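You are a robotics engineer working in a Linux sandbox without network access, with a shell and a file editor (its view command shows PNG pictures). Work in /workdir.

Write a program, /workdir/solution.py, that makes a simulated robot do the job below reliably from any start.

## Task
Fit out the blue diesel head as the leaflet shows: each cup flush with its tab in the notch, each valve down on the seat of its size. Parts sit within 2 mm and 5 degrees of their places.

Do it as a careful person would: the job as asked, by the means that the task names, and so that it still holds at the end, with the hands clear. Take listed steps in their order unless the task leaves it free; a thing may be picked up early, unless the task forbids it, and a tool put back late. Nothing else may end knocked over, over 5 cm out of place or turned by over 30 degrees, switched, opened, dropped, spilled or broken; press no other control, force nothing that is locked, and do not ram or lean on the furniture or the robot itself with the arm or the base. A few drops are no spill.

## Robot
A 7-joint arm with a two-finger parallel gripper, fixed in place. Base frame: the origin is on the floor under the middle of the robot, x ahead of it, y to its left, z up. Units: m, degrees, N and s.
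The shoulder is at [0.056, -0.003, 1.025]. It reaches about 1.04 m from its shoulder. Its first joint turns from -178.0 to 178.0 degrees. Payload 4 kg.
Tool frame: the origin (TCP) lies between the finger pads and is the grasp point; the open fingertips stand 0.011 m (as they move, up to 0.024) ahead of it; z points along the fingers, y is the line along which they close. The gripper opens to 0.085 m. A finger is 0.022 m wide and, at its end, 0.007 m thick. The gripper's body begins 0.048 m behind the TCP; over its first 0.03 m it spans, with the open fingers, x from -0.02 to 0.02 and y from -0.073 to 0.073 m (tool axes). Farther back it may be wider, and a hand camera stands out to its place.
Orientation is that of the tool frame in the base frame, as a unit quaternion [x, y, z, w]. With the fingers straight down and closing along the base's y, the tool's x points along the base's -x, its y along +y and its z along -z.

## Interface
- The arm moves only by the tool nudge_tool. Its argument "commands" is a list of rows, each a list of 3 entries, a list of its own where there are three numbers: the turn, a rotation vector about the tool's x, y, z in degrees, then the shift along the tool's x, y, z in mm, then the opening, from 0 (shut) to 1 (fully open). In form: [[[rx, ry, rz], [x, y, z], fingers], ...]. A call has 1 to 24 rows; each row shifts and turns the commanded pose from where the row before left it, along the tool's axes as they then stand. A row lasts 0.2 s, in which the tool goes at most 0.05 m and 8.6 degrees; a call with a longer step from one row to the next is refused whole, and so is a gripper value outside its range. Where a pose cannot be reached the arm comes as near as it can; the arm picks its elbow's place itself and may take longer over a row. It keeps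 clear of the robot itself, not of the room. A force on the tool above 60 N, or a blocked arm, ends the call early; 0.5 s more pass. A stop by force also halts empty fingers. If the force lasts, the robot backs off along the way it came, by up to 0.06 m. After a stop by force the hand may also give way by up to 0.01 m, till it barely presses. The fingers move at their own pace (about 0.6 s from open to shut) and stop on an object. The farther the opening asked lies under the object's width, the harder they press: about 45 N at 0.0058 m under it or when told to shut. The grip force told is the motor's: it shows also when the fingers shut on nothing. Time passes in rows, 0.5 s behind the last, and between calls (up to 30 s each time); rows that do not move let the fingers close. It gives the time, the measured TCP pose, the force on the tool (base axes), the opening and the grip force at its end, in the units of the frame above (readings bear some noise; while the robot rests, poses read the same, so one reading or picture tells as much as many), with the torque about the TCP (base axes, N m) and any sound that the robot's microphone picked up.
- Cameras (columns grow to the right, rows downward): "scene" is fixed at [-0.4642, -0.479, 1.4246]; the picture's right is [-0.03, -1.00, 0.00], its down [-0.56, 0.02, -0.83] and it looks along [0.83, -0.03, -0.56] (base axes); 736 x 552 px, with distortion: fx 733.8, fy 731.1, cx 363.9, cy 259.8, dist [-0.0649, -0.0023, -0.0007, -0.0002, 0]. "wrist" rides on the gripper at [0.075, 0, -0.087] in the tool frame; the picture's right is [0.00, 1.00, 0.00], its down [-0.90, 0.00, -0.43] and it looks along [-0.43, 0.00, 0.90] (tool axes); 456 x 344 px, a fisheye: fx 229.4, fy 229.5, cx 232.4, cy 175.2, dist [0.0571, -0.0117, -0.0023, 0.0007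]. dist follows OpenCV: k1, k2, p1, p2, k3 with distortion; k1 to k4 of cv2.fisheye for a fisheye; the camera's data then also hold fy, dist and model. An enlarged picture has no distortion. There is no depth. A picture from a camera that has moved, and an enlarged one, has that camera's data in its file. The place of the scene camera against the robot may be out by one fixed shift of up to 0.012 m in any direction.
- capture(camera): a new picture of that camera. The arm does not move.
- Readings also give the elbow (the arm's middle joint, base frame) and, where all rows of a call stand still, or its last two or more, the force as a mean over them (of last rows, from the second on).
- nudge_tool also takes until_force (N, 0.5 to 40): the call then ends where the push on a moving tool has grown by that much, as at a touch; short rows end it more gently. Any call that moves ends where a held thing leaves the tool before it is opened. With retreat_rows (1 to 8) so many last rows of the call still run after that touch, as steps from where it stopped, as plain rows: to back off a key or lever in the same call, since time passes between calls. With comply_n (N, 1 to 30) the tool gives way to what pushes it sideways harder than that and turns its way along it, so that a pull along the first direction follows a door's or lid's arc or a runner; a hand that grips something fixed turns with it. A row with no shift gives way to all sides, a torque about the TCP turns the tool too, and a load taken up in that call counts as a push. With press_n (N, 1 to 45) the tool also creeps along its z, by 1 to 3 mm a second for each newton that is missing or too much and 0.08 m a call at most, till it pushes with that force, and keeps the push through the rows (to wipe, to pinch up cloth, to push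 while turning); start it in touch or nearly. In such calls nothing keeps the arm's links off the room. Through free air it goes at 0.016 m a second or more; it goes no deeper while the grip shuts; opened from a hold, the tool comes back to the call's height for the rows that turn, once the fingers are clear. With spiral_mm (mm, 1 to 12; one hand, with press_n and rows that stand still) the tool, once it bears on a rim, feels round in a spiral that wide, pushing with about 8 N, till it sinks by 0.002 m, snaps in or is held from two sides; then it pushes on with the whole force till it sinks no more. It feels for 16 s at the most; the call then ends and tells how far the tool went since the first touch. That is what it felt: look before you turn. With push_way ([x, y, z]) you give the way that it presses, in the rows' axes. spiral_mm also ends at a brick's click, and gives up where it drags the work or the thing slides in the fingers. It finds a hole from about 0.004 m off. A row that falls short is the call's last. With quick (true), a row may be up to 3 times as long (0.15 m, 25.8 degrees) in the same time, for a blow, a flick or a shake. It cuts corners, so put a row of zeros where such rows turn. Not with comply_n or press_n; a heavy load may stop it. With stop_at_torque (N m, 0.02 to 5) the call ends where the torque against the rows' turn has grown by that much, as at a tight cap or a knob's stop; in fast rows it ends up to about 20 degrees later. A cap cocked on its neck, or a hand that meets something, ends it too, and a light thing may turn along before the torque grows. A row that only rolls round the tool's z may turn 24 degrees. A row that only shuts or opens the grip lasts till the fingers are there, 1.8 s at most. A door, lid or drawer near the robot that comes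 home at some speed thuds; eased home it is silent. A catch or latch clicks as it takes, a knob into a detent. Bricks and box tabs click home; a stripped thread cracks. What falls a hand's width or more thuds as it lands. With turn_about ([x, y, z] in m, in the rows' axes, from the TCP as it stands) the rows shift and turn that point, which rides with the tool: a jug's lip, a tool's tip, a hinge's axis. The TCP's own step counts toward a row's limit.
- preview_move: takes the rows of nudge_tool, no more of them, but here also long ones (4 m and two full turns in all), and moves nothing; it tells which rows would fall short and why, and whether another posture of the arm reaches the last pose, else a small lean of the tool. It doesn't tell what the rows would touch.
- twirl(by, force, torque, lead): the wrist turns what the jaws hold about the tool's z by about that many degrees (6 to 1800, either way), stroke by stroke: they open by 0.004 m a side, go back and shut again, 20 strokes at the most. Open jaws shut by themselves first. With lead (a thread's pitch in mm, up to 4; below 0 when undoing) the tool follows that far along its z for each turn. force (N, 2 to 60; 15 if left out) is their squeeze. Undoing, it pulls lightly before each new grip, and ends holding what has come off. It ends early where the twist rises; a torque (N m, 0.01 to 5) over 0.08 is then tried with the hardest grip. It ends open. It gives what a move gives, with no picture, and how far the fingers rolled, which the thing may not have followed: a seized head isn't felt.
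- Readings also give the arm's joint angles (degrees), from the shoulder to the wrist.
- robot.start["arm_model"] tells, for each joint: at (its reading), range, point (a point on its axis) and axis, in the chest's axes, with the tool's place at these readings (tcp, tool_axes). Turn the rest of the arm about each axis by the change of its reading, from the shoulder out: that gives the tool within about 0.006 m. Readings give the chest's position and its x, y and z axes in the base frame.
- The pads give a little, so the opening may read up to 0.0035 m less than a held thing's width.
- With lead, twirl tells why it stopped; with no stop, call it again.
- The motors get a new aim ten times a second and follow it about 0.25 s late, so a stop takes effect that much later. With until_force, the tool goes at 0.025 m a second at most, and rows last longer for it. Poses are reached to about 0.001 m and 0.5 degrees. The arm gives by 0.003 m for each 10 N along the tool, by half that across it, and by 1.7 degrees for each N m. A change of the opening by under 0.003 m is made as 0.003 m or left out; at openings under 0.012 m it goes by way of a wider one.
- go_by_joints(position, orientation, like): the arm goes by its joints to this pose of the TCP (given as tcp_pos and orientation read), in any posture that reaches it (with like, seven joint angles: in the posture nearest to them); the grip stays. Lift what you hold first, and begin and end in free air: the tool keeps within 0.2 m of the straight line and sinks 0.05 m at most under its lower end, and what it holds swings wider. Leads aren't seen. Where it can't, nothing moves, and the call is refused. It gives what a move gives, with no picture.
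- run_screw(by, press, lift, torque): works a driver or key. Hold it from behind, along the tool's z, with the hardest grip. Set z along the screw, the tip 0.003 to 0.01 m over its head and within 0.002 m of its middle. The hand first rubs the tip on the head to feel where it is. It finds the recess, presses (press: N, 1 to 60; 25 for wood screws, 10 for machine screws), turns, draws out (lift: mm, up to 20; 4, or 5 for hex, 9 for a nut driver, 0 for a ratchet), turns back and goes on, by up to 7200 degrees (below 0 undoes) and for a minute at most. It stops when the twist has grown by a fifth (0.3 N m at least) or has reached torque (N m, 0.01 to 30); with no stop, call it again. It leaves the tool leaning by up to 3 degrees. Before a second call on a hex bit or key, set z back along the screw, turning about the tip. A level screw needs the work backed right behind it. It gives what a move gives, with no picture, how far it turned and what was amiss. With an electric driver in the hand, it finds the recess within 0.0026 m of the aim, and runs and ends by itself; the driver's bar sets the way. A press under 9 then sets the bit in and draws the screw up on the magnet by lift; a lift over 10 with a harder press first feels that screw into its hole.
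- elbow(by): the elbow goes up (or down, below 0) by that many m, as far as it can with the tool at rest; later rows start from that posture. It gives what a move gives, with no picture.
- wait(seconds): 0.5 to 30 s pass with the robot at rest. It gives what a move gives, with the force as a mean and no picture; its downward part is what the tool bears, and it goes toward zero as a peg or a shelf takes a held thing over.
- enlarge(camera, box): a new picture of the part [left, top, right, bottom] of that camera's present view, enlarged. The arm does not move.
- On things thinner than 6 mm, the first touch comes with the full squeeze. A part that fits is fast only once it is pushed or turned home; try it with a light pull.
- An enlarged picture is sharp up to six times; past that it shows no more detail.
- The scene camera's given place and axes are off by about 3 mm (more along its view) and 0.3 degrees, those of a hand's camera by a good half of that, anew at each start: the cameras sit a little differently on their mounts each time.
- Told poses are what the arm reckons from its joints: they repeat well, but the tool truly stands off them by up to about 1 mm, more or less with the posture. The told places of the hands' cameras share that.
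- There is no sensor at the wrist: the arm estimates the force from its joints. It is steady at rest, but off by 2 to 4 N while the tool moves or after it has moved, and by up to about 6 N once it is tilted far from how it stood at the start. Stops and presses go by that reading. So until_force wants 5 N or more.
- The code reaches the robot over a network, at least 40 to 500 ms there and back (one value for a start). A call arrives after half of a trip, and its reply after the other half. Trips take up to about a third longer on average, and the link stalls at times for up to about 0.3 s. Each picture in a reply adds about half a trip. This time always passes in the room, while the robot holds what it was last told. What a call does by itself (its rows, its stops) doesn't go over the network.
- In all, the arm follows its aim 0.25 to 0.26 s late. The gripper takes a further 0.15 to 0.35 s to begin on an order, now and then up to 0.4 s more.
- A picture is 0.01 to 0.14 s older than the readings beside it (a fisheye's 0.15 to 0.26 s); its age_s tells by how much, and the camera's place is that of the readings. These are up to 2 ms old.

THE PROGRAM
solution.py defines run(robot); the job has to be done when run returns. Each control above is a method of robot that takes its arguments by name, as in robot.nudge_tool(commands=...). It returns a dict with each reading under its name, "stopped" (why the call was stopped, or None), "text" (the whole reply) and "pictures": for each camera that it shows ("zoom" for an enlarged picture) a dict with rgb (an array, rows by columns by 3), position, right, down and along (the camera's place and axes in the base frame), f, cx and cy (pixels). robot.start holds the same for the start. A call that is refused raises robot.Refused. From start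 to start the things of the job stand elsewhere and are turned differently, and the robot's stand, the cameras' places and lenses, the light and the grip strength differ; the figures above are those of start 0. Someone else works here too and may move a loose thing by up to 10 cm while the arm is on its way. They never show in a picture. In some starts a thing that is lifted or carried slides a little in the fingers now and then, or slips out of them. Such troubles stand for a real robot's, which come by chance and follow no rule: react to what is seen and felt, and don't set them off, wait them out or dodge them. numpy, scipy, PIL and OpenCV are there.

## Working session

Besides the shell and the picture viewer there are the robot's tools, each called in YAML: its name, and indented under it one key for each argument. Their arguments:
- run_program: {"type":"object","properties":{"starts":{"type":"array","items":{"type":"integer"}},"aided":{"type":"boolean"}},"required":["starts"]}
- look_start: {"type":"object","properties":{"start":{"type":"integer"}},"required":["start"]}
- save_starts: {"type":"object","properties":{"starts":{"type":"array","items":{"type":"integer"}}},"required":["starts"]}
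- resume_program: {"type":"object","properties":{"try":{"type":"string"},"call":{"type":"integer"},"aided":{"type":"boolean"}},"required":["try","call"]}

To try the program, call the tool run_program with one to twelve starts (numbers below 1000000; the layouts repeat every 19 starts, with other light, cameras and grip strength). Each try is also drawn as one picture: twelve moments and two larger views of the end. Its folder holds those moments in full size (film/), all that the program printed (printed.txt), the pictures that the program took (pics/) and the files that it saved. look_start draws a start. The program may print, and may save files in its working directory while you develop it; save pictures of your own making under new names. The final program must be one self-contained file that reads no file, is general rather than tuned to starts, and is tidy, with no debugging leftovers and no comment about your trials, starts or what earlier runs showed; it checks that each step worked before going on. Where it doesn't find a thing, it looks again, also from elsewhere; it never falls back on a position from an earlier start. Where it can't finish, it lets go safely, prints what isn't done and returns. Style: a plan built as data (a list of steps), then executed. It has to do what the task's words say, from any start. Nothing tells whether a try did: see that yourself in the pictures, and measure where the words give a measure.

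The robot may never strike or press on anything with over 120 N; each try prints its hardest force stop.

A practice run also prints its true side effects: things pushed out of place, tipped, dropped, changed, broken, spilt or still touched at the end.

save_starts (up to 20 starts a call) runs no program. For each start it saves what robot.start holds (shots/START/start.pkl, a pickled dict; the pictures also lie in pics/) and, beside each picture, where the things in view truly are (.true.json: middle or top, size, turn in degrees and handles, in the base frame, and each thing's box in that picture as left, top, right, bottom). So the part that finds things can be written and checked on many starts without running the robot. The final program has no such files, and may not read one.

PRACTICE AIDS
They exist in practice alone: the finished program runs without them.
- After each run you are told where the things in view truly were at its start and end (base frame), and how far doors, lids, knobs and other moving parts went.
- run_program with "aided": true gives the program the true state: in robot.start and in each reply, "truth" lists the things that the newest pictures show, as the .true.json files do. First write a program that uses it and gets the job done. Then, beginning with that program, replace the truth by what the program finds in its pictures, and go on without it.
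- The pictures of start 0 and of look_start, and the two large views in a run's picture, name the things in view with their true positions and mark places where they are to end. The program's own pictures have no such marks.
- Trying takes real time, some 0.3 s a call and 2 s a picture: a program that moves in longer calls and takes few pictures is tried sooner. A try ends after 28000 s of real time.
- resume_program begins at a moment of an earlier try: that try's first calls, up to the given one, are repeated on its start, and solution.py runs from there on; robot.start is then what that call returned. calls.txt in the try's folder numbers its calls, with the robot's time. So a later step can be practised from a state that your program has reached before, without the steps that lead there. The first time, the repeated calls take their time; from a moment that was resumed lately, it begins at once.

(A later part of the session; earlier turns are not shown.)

```bash
cd /workdir && wc -l src/*.py && cat src/a_model.py src/b_view.py
```

```text
  116 src/a_model.py
  223 src/b_view.py
   29 src/c_head.py
   97 src/d_parts.py
  172 src/e_hand.py
  388 src/f_job.py
   30 src/z_dev.py
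 1055 total
"""Fit three precombustion cups and six valves into the diesel head.

The head is found in the pictures and the hand camera is calibrated on it.
Each part is then found, gripped, measured in the fingers against the head,
set in, pressed home and checked. Lengths are in metres, angles in degrees.
"""
from dataclasses import dataclass

import cv2
import numpy as np
from scipy import ndimage
from scipy.optimize import least_squares
from scipy.spatial.transform import Rotation

MM = 0.001
UP = np.array([0.0, 0.0, 1.0])

# The head, in its own frame: origin in the middle of the deck, y toward the notches.
DECK_HALF = (135 * MM, 60 * MM)
DECK_OVER_BENCH = 115 * MM
BENCH_HEIGHT = 0.74
CYLINDERS = (-80 * MM, 0.0, 80 * MM)
POCKET_Y, POCKET_RADIUS = 25 * MM, 14.25 * MM
SEAT_Y, GUIDE_DEPTH = -14 * MM, 18 * MM
DRILLINGS = (
    [(x * MM, y * MM, 5 * MM) for x in (-120, -40, 40, 120) for y in (-46, 42)]
    + [(c + x * MM, 51 * MM, 2.9 * MM) for c in CYLINDERS for x in (-27, 27)]
    + [(c, -49 * MM, 2.9 * MM) for c in CYLINDERS])


@dataclass(frozen=True)
class Kind:
    """A kind of part. Its frame lies in the middle of its top face, z up, a cup's tab along x."""
    name: str
    radius: float
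    face: float      # radius of its top face, inside the chamfer
    length: float
    stands: float    # height of its top over the bench while it waits
    place: tuple     # where it belongs, from the middle line of its cylinder


CUP = Kind("cup", 14 * MM, 13.9 * MM, 18 * MM, 18 * MM, (0.0, POCKET_Y))
LARGE = Kind("large valve", 18 * MM, 17.55 * MM, 98 * MM, 104 * MM, (18.5 * MM, SEAT_Y))
SMALL = Kind("small valve", 14 * MM, 13.68 * MM, 98 * MM, 104 * MM, (-20.5 * MM, SEAT_Y))
STEM_RADIUS, RIM_HEIGHT = 3.5 * MM, 1.6 * MM
TAB_HALF, TAB_END = 2.4 * MM, 18.4 * MM
SLOT_X, SLOT_RADIUS, SLOT_HALF = -5.2 * MM, 3.25 * MM, 2.95 * MM


# ---------------------------------------------------------------- poses

def pose(position=(0, 0, 0), axes=None):
    out = np.eye(4)
    out[:3, 3] = position
    if axes is not None:
        out[:3, :3] = axes
    return out


def turn(axis, degrees):
    return pose(axes=Rotation.from_euler(axis, degrees, degrees=True).as_matrix())


def level(position, yaw):
    return pose(position) @ turn("z", yaw)


def twist(six):
    """The pose for a shift (m) and a rotation vector (rad)."""
    return pose(six[:3], Rotation.from_rotvec(six[3:]).as_matrix())


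def untwist(frame):
    return np.r_[frame[:3, 3], Rotation.from_matrix(frame[:3, :3]).as_rotvec()]


def inverse(frame):
    return pose(-frame[:3, :3].T @ frame[:3, 3], frame[:3, :3].T)


def carry(frame, points):
    return np.asarray(points, float) @ frame[:3, :3].T + frame[:3, 3]


def lifted(frame, height):
    return pose(UP * height) @ frame


def bearing(vector):
    return np.degrees(np.arctan2(vector[1], vector[0]))


def heading(degrees):
    return np.array([np.cos(np.radians(degrees)), np.sin(np.radians(degrees)), 0.0])


def wrap(degrees):
    return (degrees + 180) % 360 - 180


def tilt_of(frame):
    return np.degrees(np.arccos(np.clip(frame[2, 2], -1, 1)))


def unit(vectors):
    return vectors / (np.linalg.norm(vectors, axis=-1, keepdims=True) + 1e-12)


def span(low, high, step):
    return np.arange(low, high + step / 2, step)


def corners(low, high):
    return np.array([(x, y, z) for x in (low[0], high[0]) for y in (low[1], high[1])
                     for z in (low[2], high[2])], float)


# ---------------------------------------------------------------- pictures

class View:
    """A picture with its camera. `mount` corrects the camera's told pose."""

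    def __init__(self, picture, mount=np.eye(4)):
        self.rgb = np.asarray(picture["rgb"], np.float32)
        u, _, vt = np.linalg.svd(np.array([picture[k] for k in ("right", "down", "along")], float).T)
        self.told = pose(picture["position"], u @ vt)
        self.pose = self.told @ mount
        self.focal = np.array([picture["f"], picture.get("fy", picture["f"])], float)
        self.centre = np.array([picture["cx"], picture["cy"]], float)
        self.lens = picture.get("model")
        self.dist = np.array(picture.get("dist", []), float)
        self.free = np.ones(self.rgb.shape[:2], np.uint8)
        if self.lens == "fisheye":
            lit = cv2.blur(self.rgb.max(axis=2), (5, 5)) > 4
            self.free = cv2.erode(lit.astype(np.uint8), np.ones((5, 5)))

    @property
    def eye(self):
        return self.pose[:3, 3]

    def project(self, points):
        local = (np.asarray(points, float) - self.eye) @ self.pose[:3, :3]
        if self.lens == "fisheye":
            off = np.hypot(local[..., 0], local[..., 1]) + 1e-12
            angle = np.minimum(np.arctan2(off, local[..., 2]), 1.5)
            bent = angle * np.polyval(np.r_[self.dist[3::-1], 1], angle ** 2)
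            flat = local[..., :2] * (bent / off)[..., None]
        else:
            flat = local[..., :2] / np.maximum(local[..., 2:], 1e-3)
            if self.dist.any():
                k1, k2, p1, p2, k3 = self.dist
                x, y = flat[..., 0], flat[..., 1]
                r2 = np.minimum(x * x + y * y, 1.0)
                gain = 1 + k1 * r2 + k2 * r2 ** 2 + k3 * r2 ** 3
                flat = np.stack([x * gain + 2 * p1 * x * y + p2 * (r2 + 2 * x * x),
                                 y * gain + p1 * (r2 + 2 * y * y) + 2 * p2 * x * y], -1)
        return flat * self.focal + self.centre

    def sample(self, image, pixels, how=cv2.INTER_LINEAR):
        """The image's values at a two-dimensional array of pixel places."""
        pixels = np.clip(pixels, -1e4, 1e4).astype(np.float32)
        return cv2.remap(image, pixels[..., 0], pixels[..., 1], how)

    def sees(self, points):
        return self.sample(self.free, self.project(points)[None], cv2.INTER_NEAREST)[0] > 0

    def hide(self, points):
        """Leave out what lies behind the hull of these points."""
        hull = cv2.convexHull(np.clip(self.project(points), -1e4, 1e4).astype(np.int32))
        cv2.fillConvexPoly(self.free, hull, 0)

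    def pixel_size(self, point):
        return np.linalg.norm(point - self.eye) / self.focal[0]


class Chart:
    """A picture laid onto a level plane: a map of all that lies at one height."""

    def __init__(self, view, middle, half, cell):
        count = int(half / cell)
        steps = np.arange(-count, count + 1) * cell
        x, y = np.meshgrid(steps, steps)
        self.points = np.stack([x, y, 0 * x], -1) + middle
        pixels = view.project(self.points)
        shrink = cell / view.pixel_size(middle)
        rgb = cv2.GaussianBlur(view.rgb, (0, 0), 0.4 * shrink) if shrink > 1.5 else view.rgb
        self.rgb = view.sample(rgb, pixels)
        self.seen = view.sample(view.free, pixels, cv2.INTER_NEAREST).astype(np.float32)
        self.cell = cell

    def grid(self, half):
        count = int(half / self.cell)
        return np.meshgrid(*[np.arange(-count, count + 1) * self.cell] * 2)

    def match(self, image, pattern, half, yaws, noise, least_seen=0.6):
        """Normalised correlation with a turned pattern: the best score and yaw for each cell."""
        x, y = self.grid(half)
        image = image * self.seen
        best, best_yaw = np.full(image.shape, -1.0), np.zeros(image.shape)

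        def spread(layer, kernel):
            return cv2.filter2D(layer, -1, kernel.astype(np.float32), borderType=cv2.BORDER_CONSTANT)

        for yaw in yaws:
            c, s, _ = heading(yaw)
            value, weight = pattern(c * x + s * y, c * y - s * x)
            value = cv2.GaussianBlur(value.astype(np.float32), (0, 0), 0.7)
            weight = weight / weight.sum()
            share = np.maximum(spread(self.seen, weight), 1e-3)
            mean, own = spread(image, weight) / share, spread(self.seen, weight * value) / share
            spreads = np.maximum(spread(image * image, weight) / share - mean ** 2, 0) + noise ** 2
            own_spread = np.maximum(spread(self.seen, weight * value ** 2) / share - own ** 2, 1e-3)
            score = (spread(image, weight * value) / share - mean * own) / np.sqrt(spreads * own_spread)
            score = np.where(share > least_seen, score * np.sqrt(share), -1)
            best_yaw[score > best] = yaw
            best = np.maximum(best, score)
        return best, best_yaw

    def peaks(self, score, least, apart):
        """Cells where the score peaks, the best first."""
        top = ndimage.maximum_filter(score, 2 * int(apart / self.cell) + 1)
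        cells = zip(*np.nonzero((score == top) & (score > least)))
        return sorted(cells, key=lambda cell: -score[cell])


def brightness(rgb):
    return np.log(rgb.mean(axis=-1) + 12)


def warmth(rgb):
    return (rgb[..., 0] + rgb[..., 1] - 2 * rgb[..., 2]) / (rgb.sum(axis=-1) + 30)


# ---------------------------------------------------------------- fitting outlines to edges
# An outline is an array of rows: point (3), direction along the edge (3), and a sign that is
# 1 where the picture must be brighter to the right of that direction, seen from above,
# -1 where it must be darker and 0 where it may be either.

def arc(x, y, z, radius, count, sign=0, start=0, end=360):
    angle = np.radians(start + (np.arange(count) + 0.5) / count * (end - start))
    c, s, one = np.cos(angle), np.sin(angle), np.ones(count)
    return np.stack([x + radius * c, y + radius * s, z * one, -s, c, 0 * one, sign * one], 1)


def line(start, end, count, sign=0):
    start, end = np.array(start, float), np.array(end, float)
    points = start + ((np.arange(count) + 0.5) / count)[:, None] * (end - start)
    return np.c_[points, np.tile(np.r_[unit(end - start), sign], (count, 1))]


def light_layers(view, blur):
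    """Brightness and two colour differences in linear light, in which blur leaves edges in place."""
    light = ((view.rgb + 4) / 128) ** 2.2
    layers = np.dstack([light.mean(axis=2), 0.7 * (light[..., 0] - light[..., 2]),
                        0.5 * (light[..., 1] - light[..., 0])])
    return cv2.GaussianBlur(layers, (0, 0), blur)


def trace(view, frames, outline):
    """The outline's pixels in one or many frames, with the directions along and across it."""
    spin = np.swapaxes(frames[..., :3, :3], -1, -2)
    points = outline[:, :3] @ spin + frames[..., None, :3, 3]
    pixels = view.project(points)
    along = unit(view.project(points + 1e-4 * outline[:, 3:6] @ spin) - pixels)
    return pixels, along, np.stack([-along[..., 1], along[..., 0]], -1)


def edge_strength(slope, light, sign):
    """How marked a change of light is to the eye; zero where it runs the wrong way."""
    return 2.6 * np.linalg.norm(slope, axis=-1) / (light + 0.01) ** 0.77 * (slope[..., 0] * sign >= 0)


def best_frame(view, outline, frames, step):
    """Of many frames, about `step` apart, the one whose outline lies best on edges, and its score."""
    frames = np.array(frames)
    blur = max(0.7 * step / view.pixel_size(frames[0, :3, 3]), 0.8)
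    layers, scores = light_layers(view, blur), []
    for some in np.array_split(frames, len(frames) // 1000 + 1):
        pixels, along, normal = trace(view, some, outline)
        right, left, ahead, behind = (view.sample(layers, pixels + blur * way)
                                      for way in (normal, -normal, along, -along))
        light = (right[..., 0] + left[..., 0]) / 2
        marked = edge_strength(right - left, light, outline[:, 6]) - edge_strength(ahead - behind, light, 0)
        seen = view.sample(view.free, pixels, cv2.INTER_NEAREST)
        scores.append(np.sum(np.tanh(np.maximum(marked, 0) / 0.6) * seen, axis=1)
                      / np.maximum(seen.sum(axis=1), 0.7 * len(outline)))
    scores = np.concatenate(scores)
    return frames[np.argmax(scores)], scores.max()


def find_edges(view, layers, frame, outline, reach):
    """For each point of the outline: its pixel, its normal and the way to the best edge along it."""
    pixels, along, normal = trace(view, frame, outline)
    steps = np.arange(-reach - 1, reach + 1.01, 0.5)
    across = pixels[:, None] + steps[None, :, None] * normal[:, None]
    profile = sum(view.sample(layers, across + side * along[:, None]) for side in (-1.2, 0, 1.2)) / 3
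    light = ndimage.uniform_filter1d(profile[..., 0], 25, axis=1)[:, 1:-1]
    strength = edge_strength(profile[:, 2:] - profile[:, :-2], light, outline[:, 6:])
    steps = steps[1:-1]
    rows = np.arange(len(outline))
    best = np.argmax((strength * np.exp(-0.5 * (steps / reach) ** 2))[:, 1:-1], axis=1) + 1
    before, top, after = (strength[rows, best + k] for k in (-1, 0, 1))
    shift = np.clip(0.5 * (before - after) / np.minimum(before - 2 * top + after, -1e-6), -1, 1)
    seen = view.sample(view.free, across, cv2.INTER_NEAREST).all(axis=1)
    return pixels, normal, steps[best] + 0.5 * shift, top, seen


def fit_outline(view, outline, frame, doubt, reach):
    """Move a frame till its outline lies on the picture's edges.

    `doubt` holds how far the frame may be off along and about its own axes (mm, degrees), `reach`
    how far the outline may be off (m). Gives the frame and the share of the outline that fits.
    """
    layers = light_layers(view, 0.7)
    scale = np.array(doubt, float) * np.r_[[MM] * 3, [np.radians(1)] * 3] + 1e-9
    start, state = frame, np.zeros(6)
    reach = float(np.clip(reach / view.pixel_size(frame[:3, 3]), 2, 24))
    for reach in np.r_[np.geomspace(reach, 2, 6), 2, 2]:
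        pixels, normal, offset, strength, seen = find_edges(view, layers, frame, outline, reach)
        if seen.sum() < 20:
            return frame, 0.0
        trust = seen * np.clip(strength / 0.3, 0, 1) ** 2

        def misses(at):
            moved = view.project(carry(start @ twist(at * scale), outline[:, :3]))
            return np.sum((moved - pixels) * normal, axis=1) - offset

        miss = misses(state)
        slopes = np.stack([(misses(state + 1e-3 * e) - miss) * 1e3 for e in np.eye(6)], 1)
        step = np.zeros(6)
        for width in np.geomspace(reach, max(0.2 * reach, 0.4), 6):
            weight = trust / (1 + ((miss + slopes @ step) / width) ** 2) ** 2 / max(0.25 * reach, 0.6) ** 2
            step = -np.linalg.solve(slopes.T @ (slopes * weight[:, None]) + np.eye(6),
                                    slopes.T @ (miss * weight) + state)
        state = state + step
        frame = start @ twist(state * scale)
    fits = seen & (np.abs(misses(state)) < 1.2) & (strength > 0.12)
    return frame, fits.sum() / max(seen.sum(), 0.25 * len(outline))
```

```bash
cd /workdir && cat src/c_head.py src/d_parts.py
```

```text
# ---------------------------------------------------------------- the head

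def deck_pattern(x, y):
    holes = DRILLINGS + [(c, POCKET_Y, POCKET_RADIUS) for c in CYLINDERS] + [
        (c + kind.place[0], SEAT_Y, kind.radius - 4 * MM) for c in CYLINDERS for kind in (LARGE, SMALL)]
    solid = np.ones(x.shape)
    for hole_x, hole_y, radius in holes:
        solid[np.hypot(x - hole_x, y - hole_y) < radius] = 0
    return solid, 1.0 * ((np.abs(x) < DECK_HALF[0] - 5 * MM) & (np.abs(y) < DECK_HALF[1] - 2 * MM))


def deck_outline():
    x, y = DECK_HALF
    parts = [arc(hole_x, hole_y, 0, radius - 0.12 * MM, 12 + int(radius / MM) * 2, 1)
             for hole_x, hole_y, radius in DRILLINGS]
    parts += [arc(c, POCKET_Y, 0, POCKET_RADIUS - 0.1 * MM, 24, 0, 115, 425) for c in CYLINDERS]
    parts += [line((-0.9 * x, s * y, 0), (0.9 * x, s * y, 0), 30) for s in (-1, 1)]
    parts += [line((s * x, -0.75 * y, 0), (s * x, 0.75 * y, 0), 12) for s in (-1, 1)]
    return np.vstack(parts)


def spot_head(view, middle, half, yaws):
    """The head's rough pose from the pattern of its holes, and the score of that match."""
    chart = Chart(view, middle, half, 2.5 * MM if half > 0.3 else 1.5 * MM)
    score, yaw = chart.match(brightness(chart.rgb), deck_pattern, 0.15, yaws, 0.08)
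    cell = np.unravel_index(np.argmax(score), score.shape)
    return level(chart.points[cell], yaw[cell]), score[cell]


# ---------------------------------------------------------------- the parts in pictures

def cup_pattern(x, y):
    brass = (np.hypot(x, y) < CUP.radius) | ((x > 0) & (x < TAB_END) & (np.abs(y) < TAB_HALF))
    slot = np.hypot(x - SLOT_X, np.maximum(np.abs(y) - SLOT_HALF, 0)) < SLOT_RADIUS
    return 1.0 * (brass & ~slot), np.where(np.hypot(x, y) < 11 * MM, 3.0, np.hypot(x, y) < 20 * MM)


def facing(frame, eye):
    """The bearing of the eye in a part's frame."""
    return bearing(carry(inverse(frame), eye))


def top_outline(kind, frame, eye):
    """The edges of a part's top as the eye sees them."""
    if kind is not CUP:
        front = facing(frame, eye)
        return np.vstack([arc(0, 0, 0, kind.face, 80),
                          arc(0, 0, -RIM_HEIGHT, kind.radius, 20, 0, front - 60, front + 60)])
    near, far = SLOT_X + SLOT_RADIUS, SLOT_X - SLOT_RADIUS
    return np.vstack([
        arc(0, 0, 0, CUP.face, 70, 0, 14, 346),
        arc(SLOT_X, SLOT_HALF, 0, 0.98 * SLOT_RADIUS, 10, 1, 0, 180),
        arc(SLOT_X, -SLOT_HALF, 0, 0.98 * SLOT_RADIUS, 10, 1, 180, 360),
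        line((near, -SLOT_HALF, 0), (near, SLOT_HALF, 0), 6, 1),
        line((far, SLOT_HALF, 0), (far, -SLOT_HALF, 0), 6, 1),
        line((15 * MM, -TAB_HALF, 0), (17.8 * MM, -TAB_HALF, 0), 6),
        line((17.8 * MM, TAB_HALF, 0), (15 * MM, TAB_HALF, 0), 6)])


def foot_outline(kind, frame, eye):
    """The edges of a part's lower end; a valve's, with its groove, is dark against the deck."""
    front, end = facing(frame, eye), -kind.length
    if kind is CUP:
        return arc(0, 0, end + 1.1 * MM, kind.face, 40, 0, front - 65, front + 65)
    left, right = (heading(front + s * 88) * STEM_RADIUS + UP * end for s in (1, -1))
    return np.vstack([
        line(left + UP * 8 * MM, left + UP * 22 * MM, 10, 1),
        line(right + UP * 22 * MM, right + UP * 8 * MM, 10, 1),
        arc(0, 0, end + 0.4 * MM, STEM_RADIUS, 20, 1, front - 85, front + 85),
        arc(0, 0, end + 4.5 * MM, STEM_RADIUS, 14, -1, front - 70, front + 70),
        arc(0, 0, end + 5.2 * MM, 2.5 * MM, 10, 1, front - 60, front + 60)])


def locate(view, outline, frame, ranges):
    """Try a frame at all shifts (mm) and turns (degrees) in these ranges, then fit it finely.

    `ranges` gives (low, high, step) for some of "x", "y", "z", "rx", "ry", "rz"; the rest stay.
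    Gives the frame and how well the outline lies on edges there, from 0 to 1.
    """
    names = ("x", "y", "z", "rx", "ry", "rz")
    units = np.r_[[MM] * 3, [np.radians(1)] * 3]
    moves = np.stack(np.meshgrid(*[span(*ranges.get(name, (0, 0, 1))) for name in names]), -1).reshape(-1, 6)
    trials = np.tile(np.eye(4), (len(moves), 1, 1))
    trials[:, :3, 3] = (moves * units)[:, :3]
    trials[:, :3, :3] = Rotation.from_rotvec((moves * units)[:, 3:]).as_matrix()
    steps = [ranges.get(name, (0, 0, 0))[2] for name in names]
    frame, _ = best_frame(view, outline, frame @ trials, max(max(steps[:3]), 0.3) * MM)
    frame, _ = fit_outline(view, outline, frame, steps, 0.3 * MM)
    return frame, best_frame(view, outline, [frame], 0.3 * MM)[1]


def hull_of(kind, frame, margin):
    """Points round a part's top and round its lower end."""
    foot = kind.radius if kind is CUP else STEM_RADIUS
    return carry(frame, np.vstack([arc(0, 0, 0, kind.radius + margin, 12)[:, :3],
                                   arc(0, 0, -kind.length, foot + margin, 12)[:, :3]]))


def ring_score(chart, radius):
    """For each cell: how much of a circle round it runs along edges."""
    root = np.sqrt(chart.rgb + 4)
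    layers = cv2.GaussianBlur(np.dstack([root.mean(axis=2), root[..., 0] - root[..., 2]]), (0, 0), 0.7)
    down, right = np.gradient(layers, axis=(0, 1))
    norm = cv2.erode(chart.seen, np.ones((3, 3))) / (np.sum(right ** 2 + down ** 2, axis=2) + 0.2 ** 2)
    x, y = chart.grid(radius + 4 * chart.cell)
    ring = np.exp(-0.5 * ((np.hypot(x, y) - radius) / (0.6 * chart.cell)) ** 2)
    wave = ring / ring.sum() * np.exp(2j * np.arctan2(y, x))
    return (cv2.filter2D(np.sum(right ** 2 - down ** 2, axis=2) * norm, -1, wave.real)
            + cv2.filter2D(np.sum(2 * right * down, axis=2) * norm, -1, wave.imag))


def spot_parts(view, kind, middle, half):
    """Likely upright parts with their tops at the height of `middle`, the likeliest first."""
    chart = Chart(view, middle, half + 25 * MM, float(np.clip(view.pixel_size(middle), 0.7 * MM, 1.4 * MM)))
    if kind is CUP:
        brass = np.sqrt(chart.rgb + 4) @ np.array([0.5, 1.0, -1.0], np.float32)
        score, yaw = chart.match(brass, cup_pattern, 20 * MM, np.arange(0, 360, 10), 0.4, 0.8)
        score[cv2.blur(warmth(chart.rgb), (9, 9)) < 0.1] = 0
    else:
        score = ring_score(chart, kind.face)
        score[cv2.blur(warmth(chart.rgb), (13, 13)) > 0.22] = 0
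        yaw = 0 * score
    return [(level(chart.points[cell], yaw[cell]), score[cell])
            for cell in chart.peaks(score, 0.66 if kind is CUP else 0.55, 15 * MM)]
```

```bash
cd /workdir && cat src/e_hand.py
```

```text
# ---------------------------------------------------------------- the hand

FULL_OPENING = 85 * MM
FINGERTIP = 24 * MM
FLIP = turn("x", 180)
WRIST_TURN = 160    # the hand may turn this far either way from having its camera face outward


class Trouble(Exception):
    """A step did not work out."""


def stance(position, yaw, lean=0.0):
    """A tool pose: fingers down, the camera toward `yaw`, the fingers leaning away from it."""
    return level(position, yaw) @ FLIP @ turn("y", -lean)


def yaw_of(tool):
    return bearing(tool[:3, 1]) + 90


def hand_blocks(width):
    """The hand as blocks of points in the tool frame: fingers, links, body, camera, rear box."""
    gap = width / 2 / MM
    spans = [((-11, s * gap, -14), (11, s * (gap + 10), 24)) for s in (-1, 1)]
    spans += [((-14, s * gap, -26), (14, s * (gap + 33), -9)) for s in (-1, 1)]
    spans += [((-20, -70, -85), (20, 70, -26)), ((-38, -38, -150), (38, 38, -80)),
              ((-53, -16, -125), (-30, 16, -82)), ((62, -15, -120), (100, 15, -79)),
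              ((38, -47, -170), (80, 47, -120))]
    return [np.stack(np.meshgrid(*np.linspace(low, high, 5).T), -1).reshape(-1, 3) * MM for low, high in spans]


class Hand:
    """The arm with its gripper and cameras, moved by poses in the base frame."""

    def __init__(self, robot):
        self.robot = robot
        self.mount = np.eye(4)
        self.opening = 1.0
        self.note(robot.start)
        model, chest = robot.start["arm_model"], np.array(robot.start["chest position"])
        joints = np.array(model["point"]) + chest
        self.shoulder = np.r_[joints[0, :2], joints[1, 2]]
        self.span = np.linalg.norm(joints[3] - joints[1]) + np.linalg.norm(joints[5] - joints[3])
        self.wrist = np.linalg.norm(np.array(model["tcp"]) + chest - joints[5])
        self.lens = robot.start["pictures"]["wrist"]
        self.camera = inverse(self.pose) @ View(self.lens).told

    def note(self, reply):
        self.reply = reply
        self.pose = pose(reply["tcp_pos"], Rotation.from_quat(reply["orientation"]).as_matrix())
        self.width = reply["width"]
        return reply

    # reach

    def outward(self, point):
        return bearing(point - self.shoulder)

    def swing(self, tool):
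        return wrap(yaw_of(tool) - self.outward(tool[:3, 3] - self.wrist * tool[:3, 2]))

    def slack(self, tool):
        """How much farther out the wrist could go at this height."""
        wrist = tool[:3, 3] - self.wrist * tool[:3, 2] - self.shoulder
        return np.sqrt(max((self.span - 8 * MM) ** 2 - wrist[2] ** 2, 0)) - np.hypot(*wrist[:2])

    def reaches(self, tool):
        return self.slack(tool) >= 0 and abs(self.swing(tool)) <= WRIST_TURN

    def drawn_in(self, tool):
        """The pose, brought in toward the shoulder as far as the arm's length asks."""
        for _ in range(3):
            tool = pose(heading(self.outward(tool[:3, 3])) * min(self.slack(tool), 0)) @ tool
        return tool

    # motion

    def send(self, rows, **options):
        """Run rows of (turn, shift); tells whether they all ran."""
        rows = [[[float(v) for v in spin], [float(v) for v in shift], self.opening] for spin, shift in rows]
        for first in range(0, len(rows), 24):
            if self.note(self.robot.nudge_tool(commands=rows[first:first + 24], **options))["stopped"]:
                return False
        return True

    def rest(self, count=1, **options):
        return self.send([(np.zeros(3), np.zeros(3))] * count, **options)

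    def path(self, start, goal, step):
        """Poses along a straight line, turning the way round that the wrist allows."""
        swing = self.swing(goal) - self.swing(start)
        spin = swing + wrap(yaw_of(goal) - yaw_of(start) - swing)
        rest = untwist(inverse(start) @ turn("z", -spin) @ goal)[3:]
        way = goal[:3, 3] - start[:3, 3]
        count = int(max(np.linalg.norm(way) / step, (abs(spin) + np.degrees(np.linalg.norm(rest))) / 7)) + 1
        return [pose(start[:3, 3] + share * way,
                     (turn("z", share * spin) @ start @ twist(np.r_[0, 0, 0, share * rest]))[:3, :3])
                for share in np.arange(1, count + 1) / count]

    def follow(self, poses, **options):
        steps = [untwist(inverse(a) @ b) for a, b in zip([self.pose] + poses, poses + poses[-1:])]
        return self.send([(np.degrees(step[3:]), step[:3] / MM) for step in steps], **options)

    def move(self, goal, step=25 * MM, **options):
        return self.follow(self.path(self.pose, goal, step), **options)

    def shift(self, way, step, **options):
        return self.move(pose(way) @ self.pose, step, **options)

    def travel(self, goal, height):
        """Rise to that height, cross over and come down to the goal."""
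        stops = [self.pose] + [self.drawn_in(lifted(end, max(height - end[2, 3], 0)))
                               for end in (self.pose, goal)] + [goal]
        poses = []
        for leg, (start, end) in enumerate(zip(stops, stops[1:])):
            if leg == 1:
                poses += [self.drawn_in(p) for p in self.path(start, end, 28 * MM)]
            elif not np.allclose(start, end, atol=1e-4):
                poses += self.path(start, end, 20 * MM)
        if not self.follow(poses):
            raise Trouble("the arm was stopped on its way: " + self.reply["stopped"])

    def settle(self, goal, point, within):
        """Creep till a point of the tool frame stands over its goal; the joints move in small jerks."""
        for _ in range(4):
            miss = carry(goal, point) - carry(self.pose, point)
            skew = np.degrees(np.linalg.norm(untwist(inverse(self.pose) @ goal)[3:]))
            if np.hypot(*miss[:2]) < within and abs(miss[2]) < 1.2 * MM and skew < 0.45:
                return
            if skew < 0.35:
                self.shift(0.7 * miss, 4 * MM)
            else:
                self.move(goal, 4 * MM)

    def set_jaws(self, width):
        self.opening = float(np.clip(width / FULL_OPENING, 0, 1))
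        self.rest()

    # sight

    def masked(self, picture):
        view = View(picture, self.mount)
        self.pose = view.told @ inverse(self.camera)
        view.bare = view.free.copy()
        for block in hand_blocks(self.width)[:5]:
            view.hide(carry(self.pose, block))
        return view

    def glance(self):
        """The hand camera's whole picture."""
        return self.masked(self.robot.capture(camera="wrist")["pictures"]["wrist"])

    def study(self, points):
        """An enlarged picture of these points from the hand camera."""
        view = View(self.lens)
        view.pose = self.pose @ self.camera @ self.mount
        pixels, size = view.project(points), np.array(view.free.shape[::-1])
        low, high = np.clip(pixels.min(axis=0), 0, size), np.clip(pixels.max(axis=0), 0, size)
        half = np.clip((high - low) / 2, 30, size / 2)
        middle = np.clip((low + high) / 2, half, size - half)
        box = [int(v) for v in np.r_[middle - half, middle + half]]
        return self.masked(self.robot.enlarge(camera="wrist", box=box)["pictures"]["zoom"])

    def lookout(self, point, height, swing=-140, lean=15):
        """A pose at that height from which the camera looks down on the point, past the fingers."""
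        tool = stance((0, 0, height), self.outward(point) + swing, lean)
        eye = carry(tool, self.camera[:3, 3])
        over = point + heading(yaw_of(tool)) * 0.3 * (eye[2] - point[2])
        return self.drawn_in(pose((over - eye) * (1, 1, 0)) @ tool)
```

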